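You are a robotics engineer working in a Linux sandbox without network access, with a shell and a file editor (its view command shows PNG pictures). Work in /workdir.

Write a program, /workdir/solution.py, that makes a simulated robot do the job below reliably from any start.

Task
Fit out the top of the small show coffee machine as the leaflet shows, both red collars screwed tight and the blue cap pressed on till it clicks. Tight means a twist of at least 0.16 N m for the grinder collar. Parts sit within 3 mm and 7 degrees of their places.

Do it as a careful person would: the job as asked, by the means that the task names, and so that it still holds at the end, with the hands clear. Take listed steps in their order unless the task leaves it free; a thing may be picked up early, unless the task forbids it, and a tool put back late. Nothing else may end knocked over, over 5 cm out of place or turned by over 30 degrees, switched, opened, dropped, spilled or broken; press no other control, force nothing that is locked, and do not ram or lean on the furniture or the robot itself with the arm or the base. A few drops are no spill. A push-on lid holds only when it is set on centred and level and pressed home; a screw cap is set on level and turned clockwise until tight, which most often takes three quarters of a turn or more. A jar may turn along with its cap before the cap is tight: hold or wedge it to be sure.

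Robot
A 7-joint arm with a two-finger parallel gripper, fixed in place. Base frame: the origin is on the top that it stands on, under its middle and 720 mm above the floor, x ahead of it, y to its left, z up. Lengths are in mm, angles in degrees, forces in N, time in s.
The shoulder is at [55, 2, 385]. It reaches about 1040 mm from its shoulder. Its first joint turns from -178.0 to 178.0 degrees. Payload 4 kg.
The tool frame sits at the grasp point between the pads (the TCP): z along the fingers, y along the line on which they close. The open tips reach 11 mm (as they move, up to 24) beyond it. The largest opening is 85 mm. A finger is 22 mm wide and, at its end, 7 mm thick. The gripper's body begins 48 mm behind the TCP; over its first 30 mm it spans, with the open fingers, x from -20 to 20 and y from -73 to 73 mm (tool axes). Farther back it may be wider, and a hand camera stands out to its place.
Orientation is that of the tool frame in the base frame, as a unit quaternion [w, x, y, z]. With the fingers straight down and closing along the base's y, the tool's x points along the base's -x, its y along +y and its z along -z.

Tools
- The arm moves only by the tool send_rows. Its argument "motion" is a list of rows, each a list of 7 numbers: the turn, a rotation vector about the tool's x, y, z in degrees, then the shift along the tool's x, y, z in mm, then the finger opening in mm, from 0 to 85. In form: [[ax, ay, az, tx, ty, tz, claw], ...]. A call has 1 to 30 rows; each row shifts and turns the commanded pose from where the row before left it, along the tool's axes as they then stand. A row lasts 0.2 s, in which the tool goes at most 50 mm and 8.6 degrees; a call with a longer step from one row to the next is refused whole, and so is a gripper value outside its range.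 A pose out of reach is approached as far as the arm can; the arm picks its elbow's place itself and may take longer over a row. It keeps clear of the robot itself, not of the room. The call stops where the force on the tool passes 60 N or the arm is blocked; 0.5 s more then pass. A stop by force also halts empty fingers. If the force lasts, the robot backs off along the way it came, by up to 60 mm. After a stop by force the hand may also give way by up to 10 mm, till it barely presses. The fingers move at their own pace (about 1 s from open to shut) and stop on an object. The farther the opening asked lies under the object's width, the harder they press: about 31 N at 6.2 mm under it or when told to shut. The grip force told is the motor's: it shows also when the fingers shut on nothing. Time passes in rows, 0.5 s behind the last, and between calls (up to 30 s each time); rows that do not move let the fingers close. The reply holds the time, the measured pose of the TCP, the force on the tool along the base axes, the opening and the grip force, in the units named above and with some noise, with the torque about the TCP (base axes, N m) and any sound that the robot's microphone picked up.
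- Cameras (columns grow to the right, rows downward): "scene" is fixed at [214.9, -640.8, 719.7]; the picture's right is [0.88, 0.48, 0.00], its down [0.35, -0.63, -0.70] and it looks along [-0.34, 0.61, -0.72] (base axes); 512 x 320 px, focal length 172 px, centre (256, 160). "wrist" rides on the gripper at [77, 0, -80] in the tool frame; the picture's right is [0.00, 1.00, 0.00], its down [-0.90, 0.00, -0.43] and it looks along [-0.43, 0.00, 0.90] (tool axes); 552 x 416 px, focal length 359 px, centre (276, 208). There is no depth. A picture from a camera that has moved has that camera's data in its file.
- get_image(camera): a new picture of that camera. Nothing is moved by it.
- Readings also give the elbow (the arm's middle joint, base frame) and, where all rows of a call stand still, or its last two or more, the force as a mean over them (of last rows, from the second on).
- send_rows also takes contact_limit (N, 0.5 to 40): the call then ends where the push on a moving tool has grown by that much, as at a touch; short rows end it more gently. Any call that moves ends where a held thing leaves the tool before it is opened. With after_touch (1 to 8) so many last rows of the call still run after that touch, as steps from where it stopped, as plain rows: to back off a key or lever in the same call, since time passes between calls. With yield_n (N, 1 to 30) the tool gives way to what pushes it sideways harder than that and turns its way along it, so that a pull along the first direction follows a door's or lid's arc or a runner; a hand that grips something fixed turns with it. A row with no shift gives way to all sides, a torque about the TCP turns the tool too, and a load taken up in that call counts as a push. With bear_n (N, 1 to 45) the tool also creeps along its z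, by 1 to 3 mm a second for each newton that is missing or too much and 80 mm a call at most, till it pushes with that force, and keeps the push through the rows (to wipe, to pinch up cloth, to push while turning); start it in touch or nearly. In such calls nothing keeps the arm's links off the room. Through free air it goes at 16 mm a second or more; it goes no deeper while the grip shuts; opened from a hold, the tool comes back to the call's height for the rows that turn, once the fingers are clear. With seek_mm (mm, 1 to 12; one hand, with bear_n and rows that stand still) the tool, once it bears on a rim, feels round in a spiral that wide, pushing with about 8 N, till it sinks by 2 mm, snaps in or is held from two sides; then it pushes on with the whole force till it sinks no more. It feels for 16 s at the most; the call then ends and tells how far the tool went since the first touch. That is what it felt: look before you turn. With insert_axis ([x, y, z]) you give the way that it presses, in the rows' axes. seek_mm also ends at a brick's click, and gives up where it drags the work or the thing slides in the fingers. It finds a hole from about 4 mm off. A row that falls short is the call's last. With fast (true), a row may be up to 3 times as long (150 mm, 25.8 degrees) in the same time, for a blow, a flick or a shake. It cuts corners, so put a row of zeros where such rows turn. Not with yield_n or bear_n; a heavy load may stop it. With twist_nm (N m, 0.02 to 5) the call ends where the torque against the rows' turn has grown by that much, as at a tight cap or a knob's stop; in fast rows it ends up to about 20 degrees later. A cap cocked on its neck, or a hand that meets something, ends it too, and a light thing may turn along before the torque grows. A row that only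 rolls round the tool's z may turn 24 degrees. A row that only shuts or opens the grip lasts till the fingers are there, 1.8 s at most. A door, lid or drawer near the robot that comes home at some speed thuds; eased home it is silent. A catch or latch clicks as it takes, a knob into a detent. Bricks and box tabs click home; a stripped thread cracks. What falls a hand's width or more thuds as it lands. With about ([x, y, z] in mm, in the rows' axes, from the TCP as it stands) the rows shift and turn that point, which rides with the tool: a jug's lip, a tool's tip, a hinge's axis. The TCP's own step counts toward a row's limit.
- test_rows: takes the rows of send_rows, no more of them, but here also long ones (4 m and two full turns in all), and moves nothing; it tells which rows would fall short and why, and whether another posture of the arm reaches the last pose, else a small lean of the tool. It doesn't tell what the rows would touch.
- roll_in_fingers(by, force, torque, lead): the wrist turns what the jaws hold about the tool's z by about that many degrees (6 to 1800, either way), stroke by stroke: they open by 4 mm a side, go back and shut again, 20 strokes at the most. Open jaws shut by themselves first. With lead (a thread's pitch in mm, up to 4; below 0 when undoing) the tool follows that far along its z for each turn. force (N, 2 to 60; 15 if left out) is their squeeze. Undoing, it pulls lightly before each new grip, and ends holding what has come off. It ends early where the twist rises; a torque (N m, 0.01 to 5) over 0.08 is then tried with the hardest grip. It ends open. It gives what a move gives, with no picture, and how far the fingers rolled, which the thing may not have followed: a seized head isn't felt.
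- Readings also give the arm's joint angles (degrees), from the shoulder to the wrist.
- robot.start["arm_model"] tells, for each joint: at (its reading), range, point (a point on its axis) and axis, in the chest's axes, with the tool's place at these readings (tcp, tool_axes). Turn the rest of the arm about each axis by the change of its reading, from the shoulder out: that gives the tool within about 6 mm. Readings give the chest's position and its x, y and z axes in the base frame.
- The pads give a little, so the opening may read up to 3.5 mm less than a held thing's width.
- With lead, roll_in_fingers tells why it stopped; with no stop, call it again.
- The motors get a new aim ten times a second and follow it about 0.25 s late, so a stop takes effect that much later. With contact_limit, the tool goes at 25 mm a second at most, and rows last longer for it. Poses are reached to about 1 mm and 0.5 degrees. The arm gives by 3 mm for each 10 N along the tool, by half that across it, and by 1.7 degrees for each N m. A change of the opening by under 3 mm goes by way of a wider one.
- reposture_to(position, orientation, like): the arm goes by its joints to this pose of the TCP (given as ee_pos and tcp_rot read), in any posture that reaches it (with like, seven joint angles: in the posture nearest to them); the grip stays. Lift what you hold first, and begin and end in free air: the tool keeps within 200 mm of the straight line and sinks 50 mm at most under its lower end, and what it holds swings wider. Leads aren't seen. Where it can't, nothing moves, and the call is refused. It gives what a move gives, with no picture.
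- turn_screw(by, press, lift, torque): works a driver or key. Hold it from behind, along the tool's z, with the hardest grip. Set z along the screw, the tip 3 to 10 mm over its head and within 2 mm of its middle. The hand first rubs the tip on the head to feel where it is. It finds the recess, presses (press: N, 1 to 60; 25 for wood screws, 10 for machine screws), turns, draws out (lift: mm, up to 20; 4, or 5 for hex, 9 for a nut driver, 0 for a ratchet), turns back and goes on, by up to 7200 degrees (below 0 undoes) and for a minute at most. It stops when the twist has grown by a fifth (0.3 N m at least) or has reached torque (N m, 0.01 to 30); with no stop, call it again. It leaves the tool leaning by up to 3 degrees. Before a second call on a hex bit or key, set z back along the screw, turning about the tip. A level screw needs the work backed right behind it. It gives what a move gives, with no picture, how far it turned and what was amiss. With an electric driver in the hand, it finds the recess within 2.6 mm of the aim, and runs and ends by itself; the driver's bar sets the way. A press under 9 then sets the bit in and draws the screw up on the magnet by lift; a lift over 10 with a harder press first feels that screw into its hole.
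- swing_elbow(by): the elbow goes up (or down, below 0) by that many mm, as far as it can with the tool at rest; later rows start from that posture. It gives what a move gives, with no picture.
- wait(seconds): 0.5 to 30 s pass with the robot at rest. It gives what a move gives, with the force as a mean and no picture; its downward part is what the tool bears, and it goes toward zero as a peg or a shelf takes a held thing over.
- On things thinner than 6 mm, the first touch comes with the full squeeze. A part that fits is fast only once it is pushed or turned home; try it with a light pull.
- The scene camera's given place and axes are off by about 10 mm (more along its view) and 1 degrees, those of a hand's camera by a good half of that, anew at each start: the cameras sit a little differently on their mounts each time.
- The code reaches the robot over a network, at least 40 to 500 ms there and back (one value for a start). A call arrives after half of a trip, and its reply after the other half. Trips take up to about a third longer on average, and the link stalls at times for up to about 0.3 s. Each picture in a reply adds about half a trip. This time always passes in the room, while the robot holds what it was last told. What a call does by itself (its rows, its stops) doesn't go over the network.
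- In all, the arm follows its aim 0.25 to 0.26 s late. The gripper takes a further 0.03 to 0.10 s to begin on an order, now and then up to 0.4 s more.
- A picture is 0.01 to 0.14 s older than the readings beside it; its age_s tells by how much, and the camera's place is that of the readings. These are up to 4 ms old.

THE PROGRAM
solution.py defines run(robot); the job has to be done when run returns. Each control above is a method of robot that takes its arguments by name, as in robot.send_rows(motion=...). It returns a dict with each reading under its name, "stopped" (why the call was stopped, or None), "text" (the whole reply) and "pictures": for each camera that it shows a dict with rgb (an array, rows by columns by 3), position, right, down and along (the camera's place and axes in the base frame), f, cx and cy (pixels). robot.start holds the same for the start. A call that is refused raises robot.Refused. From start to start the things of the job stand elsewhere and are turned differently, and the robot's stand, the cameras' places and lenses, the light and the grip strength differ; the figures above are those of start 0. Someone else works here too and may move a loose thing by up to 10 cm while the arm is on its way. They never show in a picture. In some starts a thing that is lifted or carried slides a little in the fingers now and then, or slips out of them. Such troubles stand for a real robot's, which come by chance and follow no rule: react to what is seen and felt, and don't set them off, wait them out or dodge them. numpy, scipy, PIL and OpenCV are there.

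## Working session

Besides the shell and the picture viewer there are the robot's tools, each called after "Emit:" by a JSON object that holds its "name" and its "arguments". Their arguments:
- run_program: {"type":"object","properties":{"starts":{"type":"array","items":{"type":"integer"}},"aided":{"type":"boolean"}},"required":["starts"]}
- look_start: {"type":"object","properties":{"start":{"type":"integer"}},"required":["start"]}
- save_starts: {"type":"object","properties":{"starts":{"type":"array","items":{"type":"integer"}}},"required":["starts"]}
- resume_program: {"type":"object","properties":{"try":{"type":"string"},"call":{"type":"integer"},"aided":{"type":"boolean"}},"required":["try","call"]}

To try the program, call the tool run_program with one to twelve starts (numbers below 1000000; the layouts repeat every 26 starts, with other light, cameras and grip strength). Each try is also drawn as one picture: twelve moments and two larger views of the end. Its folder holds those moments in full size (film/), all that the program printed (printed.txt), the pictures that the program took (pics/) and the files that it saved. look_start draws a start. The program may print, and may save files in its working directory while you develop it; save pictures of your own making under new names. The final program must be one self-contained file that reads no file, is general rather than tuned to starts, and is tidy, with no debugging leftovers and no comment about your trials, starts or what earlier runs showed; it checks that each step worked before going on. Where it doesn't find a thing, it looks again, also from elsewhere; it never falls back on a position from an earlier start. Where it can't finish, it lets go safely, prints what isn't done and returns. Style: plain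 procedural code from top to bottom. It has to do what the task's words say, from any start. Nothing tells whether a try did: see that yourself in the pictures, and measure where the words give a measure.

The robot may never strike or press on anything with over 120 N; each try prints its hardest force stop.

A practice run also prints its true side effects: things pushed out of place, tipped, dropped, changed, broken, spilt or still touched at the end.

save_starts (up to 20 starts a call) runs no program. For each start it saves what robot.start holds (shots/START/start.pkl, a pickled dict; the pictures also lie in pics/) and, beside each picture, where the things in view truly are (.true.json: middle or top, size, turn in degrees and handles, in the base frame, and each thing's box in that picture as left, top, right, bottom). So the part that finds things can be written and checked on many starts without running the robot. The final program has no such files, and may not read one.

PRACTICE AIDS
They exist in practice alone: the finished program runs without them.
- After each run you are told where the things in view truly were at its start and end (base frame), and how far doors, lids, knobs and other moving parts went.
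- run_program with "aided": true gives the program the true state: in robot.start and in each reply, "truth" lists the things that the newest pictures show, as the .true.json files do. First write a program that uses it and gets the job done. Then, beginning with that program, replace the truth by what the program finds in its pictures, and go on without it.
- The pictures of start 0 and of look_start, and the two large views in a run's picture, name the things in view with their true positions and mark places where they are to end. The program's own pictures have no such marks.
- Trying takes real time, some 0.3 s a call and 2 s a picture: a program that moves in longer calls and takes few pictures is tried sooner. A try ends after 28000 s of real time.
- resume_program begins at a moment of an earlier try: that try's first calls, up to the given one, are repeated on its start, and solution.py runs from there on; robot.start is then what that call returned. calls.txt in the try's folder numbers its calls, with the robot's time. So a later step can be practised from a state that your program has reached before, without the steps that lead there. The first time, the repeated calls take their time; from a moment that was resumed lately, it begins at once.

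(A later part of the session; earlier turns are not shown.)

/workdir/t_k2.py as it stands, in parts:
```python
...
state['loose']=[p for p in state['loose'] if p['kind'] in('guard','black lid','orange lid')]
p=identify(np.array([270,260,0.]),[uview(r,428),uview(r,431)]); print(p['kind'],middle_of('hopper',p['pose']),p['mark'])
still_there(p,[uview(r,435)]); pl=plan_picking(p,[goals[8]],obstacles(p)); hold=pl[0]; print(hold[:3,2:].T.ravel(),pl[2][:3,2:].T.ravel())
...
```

View /workdir/pics/a.png

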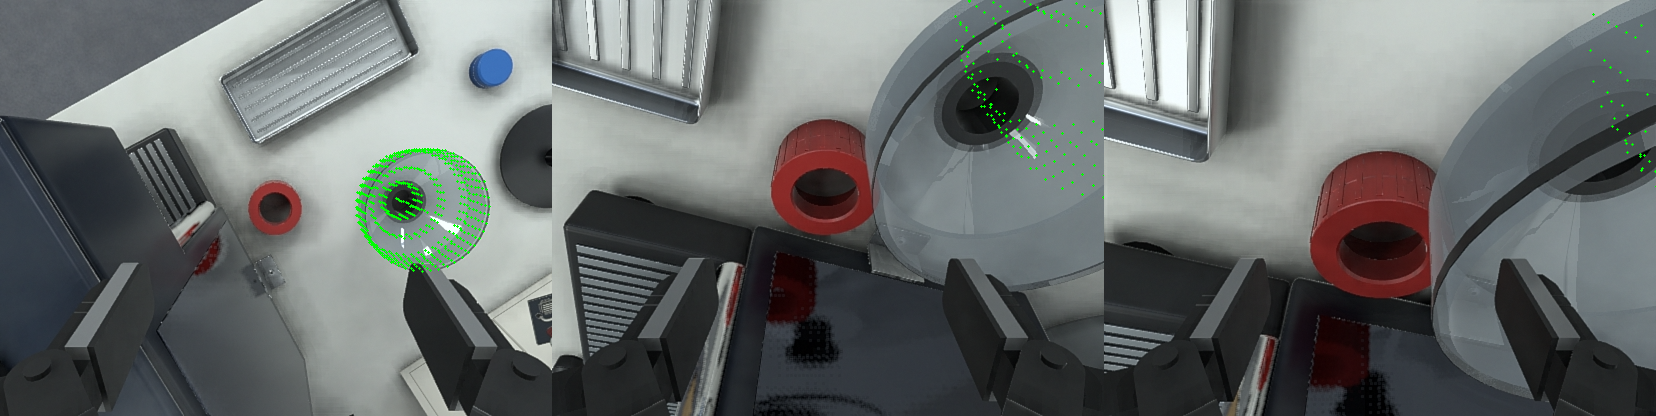

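```bash
cd /workdir && export OMP_NUM_THREADS=1 OPENBLAS_NUM_THREADS=1 && sed -i 's/^p=identify(np.array(\[270,260,0.\])/e=camera(uview(r,428)); p=identify((e[:3,3]-e[:3,2]*(e[2,3]-20)\/e[2,2])*[1,1,0]/' t_k2.py && python3 t_k2.py
```

```text
041_start1013 missing []
hopper [243.55 307.3   39.77] 1.2838976526980637
[-0.68 -0.   -0.73  8.58 56.5  91.2 ] [  0.1    0.13  -0.99 177.57 308.35  75.08]
[  0.08   0.14  -0.99 178.17 309.2   76.97]
1.3274123684720762 [  1.     0.01   0.     0.01  -0.68  -0.73 -56.4    8.39  91.45]
451 [ 0.71  0.5  58.31] [0. 0. 1.] (np.float64(-0.08600419818577788), np.float64(0.5320415224913494), np.True_) -> [-0.71 -1.8  49.64] [0.02 0.01 1.  ] (np.float64(0.0015177658341666877), np.float64(0.5938062283737024), np.True_)
   wide [37.16 71.04 85.77] [-0.39 -0.76  0.53] (np.float64(0.45976443366006264), np.float64(0.2003031933101863), np.True_)
456 [ 1.3  -2.79 39.12] [0. 0. 1.] (np.float64(0.02454966047548909), np.float64(0.5960748269896194), np.True_) -> [ 1.35 -5.41 30.05] [-0.02  0.02  1.  ] (np.float64(0.08771376699400184), np.float64(0.6329606401384082), np.True_)
   wide [42.45 68.95 79.39] [-0.44 -0.76  0.48] (np.float64(0.4444052508014647), np.float64(0.16389438085327784), np.True_)
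release [ 3.06 -5.4  -6.73] [-0.04  0.02  1.  ]
```

View /workdir/pics/a.png

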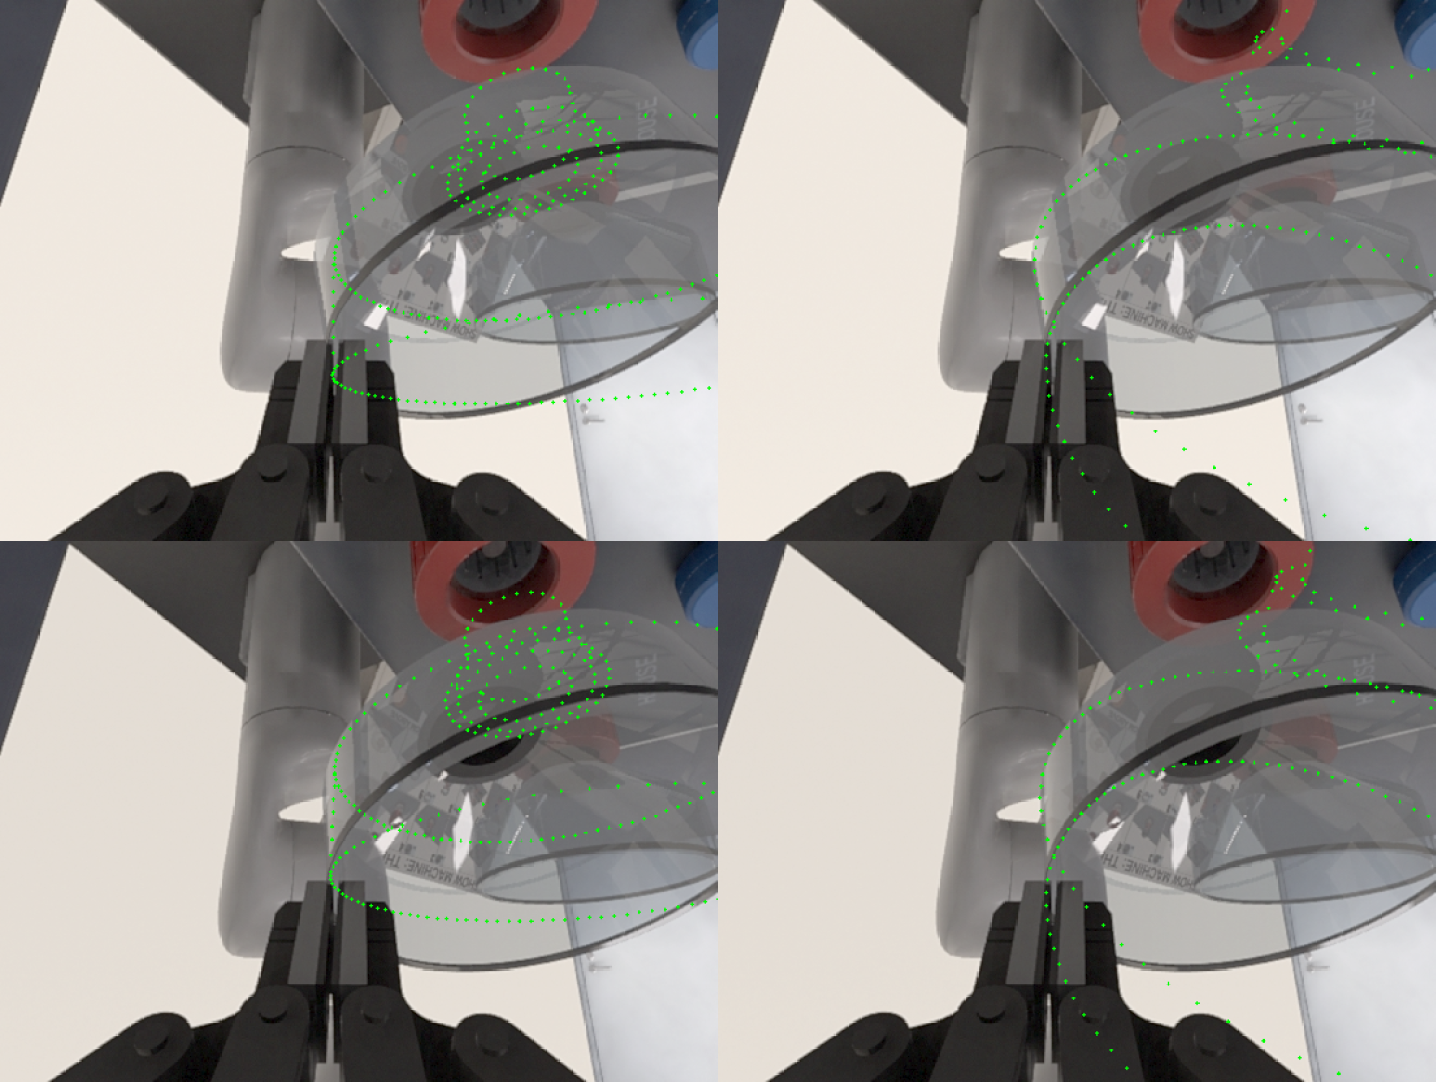

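```bash
cd /workdir && wc -l src/*.py solution.py && cat src/f_work.py
```

```text
    90 src/a_base.py
   191 src/b_shapes.py
   149 src/c_see.py
   257 src/d_move.py
   430 src/e_find.py
   540 src/f_work.py
  1657 solution.py
  3314 total


# ---------------------------------------------------------------- choosing grips

def holds(kind):
    """The ways to hold a part: tool poses in the part's frame, each with its width and what speaks against it."""
    width, lowest, aim = GRIPS[kind]
    if kind == "hopper":
        spots = [(shift(0, side * 56.5, aim), 0) for side in (-1, 1)]
    elif kind == "rail":
        spots = [(shift(along, 0, aim) @ turn(x=roll), 0.1 * abs(along) + 0.25 * abs(roll))
                 for along in (-64, -32, 0, 32, 64) for roll in (-46, -39, -32, -24, -12, 0, 12, 24, 32, 39, 46)]
    else:
        spots = [(shift(along, 0, aim), 0.1 * abs(along)) for along in ((-30, 0, 30) if kind == "pan" else (0,))]
    ways = []
    for lean in (0, -8, 8, -16, 16, -24, 24, -33, 33, -43, 43):
        depth = min(14, (aim - lowest - 11 * abs(np.sin(np.radians(lean)))) / np.cos(np.radians(lean)))
        grip = hand_pose((0, 0, 0), 0, lean) @ shift(z=depth - tip_reach(width))
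        ways += [(spot @ grip @ shift(z=-short), width, cost + 0.15 * abs(lean) + 0.003 * lean ** 2 + 3 * short)
                 for spot, cost in spots for short in ((0, 6) if abs(lean) < 20 and len(spots) == 1 else (0,))]
    width = RIGHTING_WIDTHS.get(kind, width)
    for spot in [shift(RAIL_END) @ turn(z=yaw) for yaw in (-90, 90)] if kind == "rail" else [np.eye(4)]:
        ways += [(spot @ hand_pose((0, 0, height), 0, side * lean) @ shift(z=depth - tip_reach(width)),
                  width, 0.4 * lean - depth)
                 for height, lean in RIGHTING.get(kind, []) for side in (-1, 1) for depth in (4, 7)]
    return [(hold, width, cost + 40 * (release_tilt(kind, hold) > LYING)) for hold, width, cost in ways]


def spins(kind):
    """The turns about its axis after which a part is the same as before."""
    return [turn(z=yaw) for yaw in range(0, 360, 180 if kind in LONG_PARTS else 10)]


def merits(poses, solids, opening):
    """How good each tool pose is to work in; minus infinity where it can't be taken."""
    fingers, rest = clearances(poses, solids, opening)
    joints = postures(poses)[0]
    slant = np.degrees(np.arccos(np.clip(-np.asarray(poses)[:, 2, 2], -1, 1)))
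    strain = 0.02 * np.abs(joints[:, 6]) + 0.02 * np.abs(joints[:, 4]) + 0.2 * np.maximum(0, 45 - joints[:, 3])
    merit = 1.5 * np.minimum(fingers, 8) + 0.7 * np.minimum(rest, 20) - strain - 0.002 * slant ** 2
    return np.where(np.minimum(fingers, rest) > 0, merit, -np.inf)


def best_first(merit, count):
    return [index for index in np.argsort(-merit)[:count] if merit[index] > -np.inf]


def release_tilt(kind, hold):
    """The tilt at which to let a part go: so near upright that it drops onto its foot, or else lying on its side."""
    lean = np.degrees(np.arccos(np.clip(-hold[2, 2], -1, 1)))
    if lean - FLATTEST < 0.75 * np.degrees(np.arctan2(rims(kind)[0][0], HEIGHTS[kind] / 2)):
        return max(0, lean - FLATTEST)
    return np.clip(lean - 48, max(AT_REST[kind][:2]), 105)


def tipped(kind, hold, tilt):
    """A held part on a level surface, tilted so that the hand comes nearer to upright."""
    axis = np.cross(hold[:3, 2], [0, 0, -1])
    return resting(kind, turn(*axis * tilt / (length(axis) + 1e-9)))


def regrip_merits(kind, frames, rest, solids):
    """How well a part that lies at rest in each of some frames can be gripped so as to stand it up."""
    tools = np.vstack([rest @ spins(kind) @ hold for hold, _, _ in holds(kind)
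                       if release_tilt(kind, hold) < LYING and carried(hold, CAMERA_PLACE)[2] > 50])
    tools = tools[np.argsort(tools[:, 2, 2] + np.abs(tools[:, 2, 1]))[:12]]
    merit = merits(np.vstack(frames[:, None] @ tools), solids, min(85, GRIPS[kind][0] + 20))
    return merit.reshape(len(frames), -1).max(1)


def plan_placing(kind, hold, width, goals, solids):
    """The one of some goals onto which the arm can best bring a held part down, suitably spun; or None."""
    opening, tilt = min(85, width + 14), release_tilt(kind, hold)
    for goal in goals:
        if goal[2, 3] < TOP / 2 or hold[2, 2] < -0.65:
            poses = goal @ spins(kind) @ tipped(kind, hold, tilt)
            merit = merits(poses @ hold, solids, opening)
            if tilt > LYING and merit.max() > -np.inf:
                later = regrip_merits(kind, goal @ spins(kind), tipped(kind, hold, max(AT_REST[kind][:2])), solids)
                merit += np.where(later > 18, later, -np.inf)
            for pose in poses[best_first(merit, 5)]:
                if climb(shift(z=HOVER) @ pose @ hold, solids, opening, body_points(kind, inverse(hold))):
                    return pose
    return None


def plan_picking(part, goals, solids):
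    """A hold that serves to bring a part to one of some goals, its width, and the tool pose and opening; or None."""
    kind, useless = part["kind"], set()
    ways = [(hold, width, part["pose"] @ spin @ hold, cost)
            for hold, width, cost in holds(kind) for spin in spins(kind)]
    snug = min(5, distance(solids, body_points(kind, part["pose"])).min() - 1)
    tools, costs = (np.array([way[index] for way in ways]) for index in (2, 3))
    for slack, spare in ((20, 2.5), (12, 1.5), (7, 0)):
        opening = min(85, GRIPS[kind][0] + slack)
        merit = merits(tools, solids, opening) - costs
        merit[gaps(solids, tools, finger_sweep(GRIPS[kind][0], opening)) < 0.5] = -np.inf
        ranked = (ways[index] for index in best_first(merit, len(ways)) if id(ways[index][0]) not in useless)
        for hold, width, tool, _ in islice(ranked, 80):
            way, load = np.array(line(tool, tool @ shift(z=-STANDOFF), 10, 5)), body_points(kind, inverse(hold))
            opening = min(85, width + slack)
            if (room([tool, *way], solids, opening).min() > spare and gaps(solids, way, load).min() > snug
                    and climb(way[-1], solids, opening, load)):
                if plan_placing(kind, hold, width, goals, solids) is not None:
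                    return hold, width, tool, opening
                useless.add(id(hold))
    return None


def seat_pose(kind, place):
    return state["machine"] @ shift(*place) @ turn(z=90 * (kind in LONG_PARTS))


def free_spots(part, keep_clear=()):
    """Upright poses on bare table, the nearer ones first, that can be reached even when the machine is fitted out."""
    kind, (cells, bare) = part["kind"], state["bare"]
    solids = obstacles(part) + bodies({"kind": step[0], "pose": seat_pose(step[0], step[2])} for step in STEPS)
    yaws = range(0, 180, 30 if kind in LONG_PARTS else 180)
    poses = np.array([shift(*spot) @ turn(z=bearing(spot) + yaw)
                      for spot in cells[bare > min(RADII[kind], 90) + 35] for yaw in yaws])
    if not len(poses):
        return []
    apart = gaps([*solids, *keep_clear], poses, body_points(kind, np.eye(4), 20))
    merit = merits(poses @ min(holds(kind), key=lambda way: way[2])[0], solids, min(85, GRIPS[kind][0] + 20))
    merit += np.where(apart > 12, 0.3 * apart, -np.inf) - 0.01 * length(poses[:, :3, 3] - part["pose"][:3, 3])
    spots = []
    while merit.max() > -np.inf and len(spots) < 12 * len(yaws):
        spots.append(poses[merit.argmax()])
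        merit[(length(poses[:, :3, 3] - spots[-1][:3, 3]) < 90) & (poses[:, :3, 0] @ spots[-1][:3, 0] > 0.94)] = -np.inf
    return spots


# ---------------------------------------------------------------- picking up

def lose(part):
    forget(part)
    state["lost_at"] = middle_of(part["kind"], part["pose"])
    raise RuntimeError(f"the {part['kind']} is no longer where it was")


def check_place(part, views):
    if not still_there(part, views):
        lose(part)


def sight(part):
    """Looks at a part, if need be from several sides, and gives the view that shows it as a list."""
    for far, aside, slant in ((400, 0, 0), (280, -50, 20), (280, 50, 20)):
        views = look_at(middle_of(part["kind"], part["pose"]), far, aside, slant)
        if still_there(part, views):
            return views
    return lose(part)


def pick(part, goals):
    """Takes a part up with a grip that serves to bring it to one of some goals; tells whether there is such a grip."""
    kind, views = part["kind"], sight(part)
    plan = plan_picking(part, goals, obstacles(part))
    if not plan:
        return False
    hold, expected, tool, opening = plan
    grip, state["claw"] = inverse(part["pose"]) @ tool, opening
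    go_to(tool @ shift(z=-STANDOFF))
    views = views if kind in LONG_PARTS or part["pose"][2, 2] < 0.999 else []
    for back in (35, 28):
        views.append(take_view())
        check_place(part, views)
        move(part["pose"] @ grip @ shift(z=-back), contact_limit=8)
    tool = part["pose"] @ grip
    if not move(tool, 4, contact_limit=8) and length(state["tool"][:3, 3] - tool[:3, 3]) > 3:
        raise RuntimeError(f"the fingers met something beside the {kind}")
    if kind in LONG_PARTS:
        check_place(part, views + [take_view()])
    width = set_fingers(0)
    if abs(width - expected) > min(4, 0.85 * expected):
        set_fingers(opening)
        raise RuntimeError(f"the fingers missed the {kind}")
    x, _, z = (inverse(tool) @ state["tool"])[:3, 3]
    forget(part)
    state["held"] = dict(part, hold=hold @ shift(x, 0, z), width=width)
    move(tool @ shift(z=-STANDOFF))
    return True


def plan_dragging(part, solids):
    """The tool poses between which the shut fingertips can draw a squat part into the open, or None."""
    kind, axis = part["kind"], part["pose"][:3, 2]
    body, middle = body_points(kind, part["pose"]), middle_of(kind, part["pose"])
    tips = [hand_pose([*middle[:2], body[:, 2].max() - 6], heading, lean) @ turn(x=cant)
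            for heading in range(0, 360, 8) for lean in range(-56, 57, 7) for cant in range(-36, 37, 12)]
    tools = [shift(z=np.abs(tip[2, :2]) @ [11, 7]) @ tip @ shift(z=-tip_reach(0)) for tip in tips]
    # A part on its side would roll away, unless it is drawn along its axis.
    angles = np.degrees(np.arctan2(axis[1], axis[0])) + np.arange(0, 360, 15 if abs(axis[2]) > 0.3 else 180)
    ways = [np.array([shift(*(turn(z=angle) @ shift(far))[:2, 3]) for far in range(10, 101, 10)]) for angle in angles]
    ways = [way for way in ways if gaps(solids, way, body).min() > min(distance(solids, body).min() - 1, 5)
            and distance([state["table"]], carried(way[-1], body)).max() < -40]
    for index in best_first(merits(tools, solids, 0), 40) if HEIGHTS[kind] < 60 and RADII[kind] < 30 else ():
        tool, over = tools[index], shift(z=25) @ tools[index]
        clear = [way for way in ways if room([*way @ tool, way[-1] @ over], solids, 0).min() > 0]
        if clear and room(line(over, over @ shift(z=-60), 10, 5), solids, 0).min() > 0:
            return tool, max(clear, key=lambda way: gaps(solids, way, body).sum())[-1] @ tool
    return None


def drag_out(part):
    """Draws a part into the open; tells whether there is room for that."""
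    plan = plan_dragging(part, obstacles(part))
    if plan:
        start, end = plan
        set_fingers(0)
        go_to(shift(z=25) @ start @ shift(z=-60))
        move(shift(z=25) @ start, contact_limit=6)
        move(shift(z=-4) @ start, 1.5, contact_limit=3)
        move(end @ inverse(start) @ state["aim"], 5, contact_limit=15)
        rise(25)
        forget(part)
        look_over(carried(state["tool"], [0, 0, tip_reach(0)]) * [1, 1, 0], 130)
    return bool(plan)


def check_hold():
    """Measures how the part sits in the fingers, where it may have slid or, more rarely, pivoted."""
    held, views = state["held"], [take_view()]
    kind, pads, pose = held["kind"], state["tool"] @ shift(z=12), state["tool"] @ inverse(held["hold"])
    play = PLAY.get(kind, USUAL_PLAY)
    best = best_fit(kind, [shift(z=-slide * play[2]) @ pose for slide in (0, 0.8, 1.6)], views, play, pads)
    mark, looks, _ = judge(kind, best, views)
    # The camera looks along the rail and can't see it pivot.
    if looks and mark < 0.7 and kind != "rail":
        starts = [nudged(shift(z=-slide) @ pose, pads, (along, 0, 0, 0, pivot, 0))
                  for pivot in range(-60, 61, 12) for slide in (0, 7, 14) for along in (-5, 0, 5)]
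        pivoted = best_fit(kind, starts, views, (4, 1, 5, 4, 8, 2), pads)
        best = pivoted if judge(kind, pivoted, views)[0] > max(mark + 0.15, 0.74) else best
    held["hold"] = inverse(best) @ state["tool"]


# ---------------------------------------------------------------- putting down

def bring_over(goals):
    """Carries the held part to just above one of some goals; gives the pose in which it is to be let go."""
    held = state["held"]
    for _ in range(2):
        hold = held["hold"]
        goal = plan_placing(held["kind"], hold, held["width"], goals, obstacles())
        if goal is None:
            raise RuntimeError(f"there is no room to put the {held['kind']} down")
        go_to(shift(z=HOVER) @ goal @ hold)
        check_hold()
        if length(rotation_between(hold, held["hold"])) < 6:
            break
    return goal


def lower(goal, start):
    """Feels the held part down from a height over goal; tells how far above goal it meets something."""
    target = goal @ state["held"]["hold"]
    if move(shift(z=start) @ target, contact_limit=6):
        move(shift(z=-4) @ target, 1.5, contact_limit=6)
    return state["tool"][2, 3] - target[2, 3]


def release():
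    held, state["held"] = state["held"], None
    set_fingers(min(85, held["width"] + 14))
    move(state["aim"] @ shift(z=-25), 8)
    rise(50)


def set_down(goals):
    """Stands the held part on the table and looks how it has come to rest."""
    goal = bring_over(goals)
    lower(goal, 12)
    release()
    if not examine(goal[:3, 3] * [1, 1, 0]):
        look_over(goal[:3, 3] * [1, 1, 0], 260)


def set_aside(part, keep_clear=()):
    """Stands a part upright on a free spot; tells whether it could be gripped for that."""
    goals = free_spots(part, keep_clear)
    picked = pick(part, goals)
    if picked:
        set_down(goals)
    return picked


def clear_the_way(part):
    """Sets aside the loose parts that keep the hand from gripping or drawing a part; tells whether it moved any."""
    solids = obstacles(*state["loose"])
    grip = plan_picking(part, free_spots(part), solids)
    tools = [grip[2]] if grip else plan_dragging(part, solids) or []
    way = [pose for tool in tools for pose in line(tool @ shift(z=-STANDOFF), tool, 30, 5)]
    hand = [solid for pose in way for solid in placed(HAND_SOLIDS + finger_solids(60), pose)]
    in_the_way = [other for other in state["loose"]
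                  if other is not part and distance(hand, body_points(other["kind"], other["pose"])).min() < 12]
    return any([set_aside(other, [dict(solid, outer=solid["outer"] + 25) for solid in hand]) for other in in_the_way])


def make_reachable(part):
    """Does one thing toward getting a grip on a part: stands it elsewhere, draws it out or clears the way to it."""
    its_place = bodies([part]) if part["pose"][2, 2] > 0.99 else []
    if not (set_aside(part, its_place) or drag_out(part) or clear_the_way(part)):
        raise RuntimeError(f"there is no room to grip the {part['kind']}")


def slide_home(along):
    """Slides the pan to and fro along its length; tells whether it has sunk so that ridges stop it at both ends."""
    start, stop = state["tool"][:3, 3] @ along, np.inf
    for way in (8, -8, 8):
        rise(1)
        move(shift(*(start + way - state["aim"][:3, 3] @ along) * along) @ state["aim"], 1, contact_limit=7)
        earlier, stop = stop, state["tool"][:3, 3] @ along
        move(shift(z=-9) @ state["aim"], 1.5, contact_limit=9)
        if abs(stop - earlier) < 4:
            return True
    return False


def seat(goal):
    """Feels the held part into its seat, trying all round the aim where it lands on a rim."""
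    held, kind = state["held"], state["held"]["kind"]
    entry, enough = SEATING[kind]
    goal = bring_over([goal])
    for far in (0, 0, 1.2, 2.4):
        for angle in np.linspace(0, 360, np.clip(round(4 * far), 1, 2 if kind == "pan" else 10), endpoint=False):
            height = lower(shift(*(turn(z=angle) @ shift(far))[:2, 3]) @ goal, entry + 7)
            if height < enough and (kind != "pan" or slide_home(goal[:3, 0])):
                return
            rise(max(entry + 7 - height, 5))
        if kind == "rail":
            # The camera can't tell how far the rail has slid, so its feet feel for the top beside the pins.
            rise(12)
            slide = lower(shift(*-24 * state["machine"][:2, 0]) @ goal, entry + 19)
            held["hold"] = shift(z=slide) @ held["hold"]
            rise(entry + 7)
        else:
            rise(20)
            check_hold()
    raise RuntimeError(f"the {kind} did not go into its seat")


def hand_over(pose, opening, height):
    """Brings the empty hand, fingers straight down, to a height over a fitted part."""
    poses = [hand_pose(pose[:3, 3] + [0, 0, height], heading) for heading in range(-180, 180, 10)]
    tool = poses[np.argmax(merits([shift(z=40) @ pose for pose in poses], obstacles(), opening))]
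    set_fingers(opening)
    go_to(shift(z=40) @ tool)
    move(shift(z=25) @ tool)
    move(tool, 3, contact_limit=6)


def screw(degrees):
    return note(state["robot"].roll_in_fingers(by=degrees, force=30, torque=TIGHT, lead=2 if degrees > 0 else -2))


def tighten(goal):
    """Screws a collar down until the wrist feels it is tight; backs it off first if it has jammed."""
    for jammed in (False, True):
        hand_over(goal, 74, 18 + tip_reach(58))
        if jammed:
            screw(-360)
        for _ in range(5):
            if screw(1800)["stopped"]:
                break
        set_fingers(0)
        tight = any(send([[0, 0, 1, 0, 0, 0]] + [STILL] * 3)["wrist_torque"][2] > TIGHT for _ in range(25))
        set_fingers(74)
        rise(75)
        if tight and sits_right("collar", goal, 0)[0]:
            return
    raise RuntimeError("the collar did not screw down tight")


def press_home(goal):
    """Presses the cap with the shut fingertips until it clicks."""
    hand_over(goal, 0, HEIGHTS["cap"] + tip_reach(0))
    for force in (20, 30, 42):
        send([STILL] * 8, bear_n=force)
        clicked = "snap" in state["sounds"] or "click" in state["sounds"]
        if clicked:
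            break
    rise(60)
    set_fingers(60)
    if not (clicked and sits_right("cap", goal, 0)[0]):
        raise RuntimeError("the cap did not click home")


def seen_in_place(kind, goal, views, proud):
    """Whether some views show a part at goal or no more than proud above it, and its pose if they show it at all."""
    middle, starts = middle_of(kind, goal), [shift(z=height) @ goal for height in (0, 3.5, 7)]
    pose = best_fit(kind, starts, views, (2, 2, 4, 1, 1, kind in LONG_PARTS), shift(*middle))
    x, y, z = middle_of(kind, pose) - middle
    mark, _, coloured = judge(kind, pose, views)
    if mark < 0.7 * PASS_MARKS[kind] or (kind in COLOURS and not coloured):
        return False, None
    # The height of a long part shows less clearly than that of a round one.
    blur = 3.5 * (kind in LONG_PARTS)
    level = length(rotation_between(goal, pose)) < 5
    return level and np.hypot(x, y) < 2.5 and -3.5 - blur < z < 2 + blur + proud, pose


def sits_right(kind, goal, proud):
    """Looks at a fitted part, from more sides if it doesn't seem to be in its place."""
    views, verdict = [], (False, None)
    for aside in (-80, 80) if kind in LONG_PARTS else (None, -80, 80):
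        views += [take_view()] if aside is None else look_at(middle_of(kind, goal), 280, aside, 25)
        verdict = seen_in_place(kind, goal, views, proud) if views else verdict
        if verdict[0]:
            break
    return verdict


def fell_into_place(kind, goal):
    """Whether a part that was lost right over its seat has dropped into it; one that stuck halfway counts as loose."""
    middle = middle_of(kind, goal)
    views = look_twice(middle, 280) if length((state.get("lost_at", np.inf) - middle)[:2]) < 80 else []
    if not views:
        return False
    right, pose = seen_in_place(kind, goal, views, PROUD.get(kind, 0))
    if not right:
        tilt = 280 / RADII[kind]
        starts = [shift(z=z) @ goal @ askew for x in (-1, 0, 1) for y in (-1, 0, 1) for z in (3, 8, 13)
                  for askew in (shift(5 * x, 5 * y), turn(tilt * x, tilt * y))]
        pose = best_fit(kind, starts, views, (4, 4, 4, 8, 8, 2 * (kind in LONG_PARTS)), shift(*middle))
    radius, height, darkest, lightest = FACES.get(kind, (1, HEIGHTS[kind], 0, np.inf))
    face = np.concatenate([shades(view, carried(pose, [0, 0, height]), radius) for view in views])
    if not darkest < face.mean() < lightest:
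        return False
    part = measured(kind, pose, views)
    if not right and part["mark"] > 1:
        state["loose"].append(part)
        del state["lost_at"]
    return right


def keep_in_reach(part, goal):
    """Sets aside the other parts that the arm could no longer get at once this one is at goal."""
    for other in [other for other in state["loose"] if other is not part]:
        solids = obstacles(other) + placed(BODIES[part["kind"]], goal)
        tools = [other["pose"] @ spin @ hold for hold, _, _ in holds(other["kind"]) for spin in spins(other["kind"])]
        now, then = (room(tools, around, GRIPS[other["kind"]][0]).max() for around in (obstacles(other), solids))
        if then < min(now - 1, 8):
            set_aside(other)


def put_on(kind, goal):
    """Fetches the loose part of a kind that lies on the side of goal, and puts it into its seat."""
    side = np.sign((goal - state["machine"])[1, 3])
    for _ in range(5):
        part = max(find(kind), key=lambda part: side * part["pose"][1, 3] + 9 * part["pose"][2, 3])
        if goal[2, 3] + HEIGHTS[kind] > SHOULDER[2]:
            keep_in_reach(part, goal)
        if pick(part, [goal]):
            state["sounds"] = ""
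            seat(goal)
            release()
            return
        make_reachable(part)
    raise RuntimeError(f"no grip was found on the {kind}")


def fit(kind, goal):
    """Does one step of the leaflet, or what is left of it."""
    if not any(part["pose"] is goal for part in state["fitted"]):
        if not fell_into_place(kind, goal):
            put_on(kind, goal)
        state.pop("lost_at", None)
        state["fitted"].append({"kind": kind, "pose": goal, "fast": kind not in PROUD})
    part = next(part for part in state["fitted"] if part["pose"] is goal)
    right, pose = sits_right(kind, goal, 0 if part["fast"] else PROUD[kind])
    if not right:
        state["fitted"] = [other for other in state["fitted"] if other is not part]
        if pose is None:
            state["lost_at"] = middle_of(kind, goal)
        else:
            state["loose"].append({"kind": kind, "pose": pose})
        raise RuntimeError(f"the {kind} does not sit in its place")
    if not part["fast"]:
        (tighten if kind == "collar" else press_home)(goal)
        part["fast"] = True


# ---------------------------------------------------------------- the job

def back_off():
    """Draws the fingers out of whatever they are at, if there is room behind the hand."""
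    behind = state["aim"] @ shift(z=-40)
    here, there = room([state["aim"], behind], *setting())
    if there > min(here, 5) - 1:
        move(behind, contact_limit=10)


def persist(name, action, *arguments):
    """Tries an action until it works, each time with an empty hand; tells whether it did."""
    troubles = []
    while len(troubles) < 9 and max(map(troubles.count, troubles), default=0) < 4:
        try:
            if troubles and "machine" in state:
                back_off()
            if state["held"]:
                set_down(free_spots(state["held"]))
            action(*arguments)
            return True
        except (RuntimeError, state["robot"].Refused) as trouble:
            print(f"{name}: {trouble}")
            troubles.append(str(trouble))
    return False


def let_go():
    """Lowers whatever is still held until it rests on something, and opens the fingers."""
    if state["held"]:
        move(shift(z=10 - state["aim"][2, 3]) @ state["aim"], contact_limit=4)
        release()


def check_all(steps):
    """Takes the hand clear of the machine, and looks whether the uncovered parts have stayed in their places."""
    views = [view for aside in (-50, 50) for view in look_at(carried(state["machine"], [0, 0, 330]), 360, aside, 15)]
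    for _, kind, goal in steps:
        if kind in UNCOVERED and not (views and seen_in_place(kind, goal, views, 1)[0]):
            fit(kind, goal)


def run(robot):
    state.clear()
    state.update(robot=robot, claw=85, sounds="", mount_error=np.eye(4), held=None, loose=[], fitted=[], clutter=[])
    note(robot.start)
    if not (persist("finding the machine", find_machine) and persist("finding the parts", survey)):
        print("Nothing is done.")
        return
    steps = [(name, kind, seat_pose(kind, place)) for kind, name, place in STEPS]
    for index, (name, kind, goal) in enumerate(steps):
        if not persist(name, fit, kind, goal):
            with suppress(RuntimeError, robot.Refused):
                let_go()
                back_off()
            print("Not done:", ", ".join(step[0] for step in steps[index:]))
            return
    print("All parts are fitted." if persist("last look", check_all, steps) else "Not done: a part has left its place.")
```

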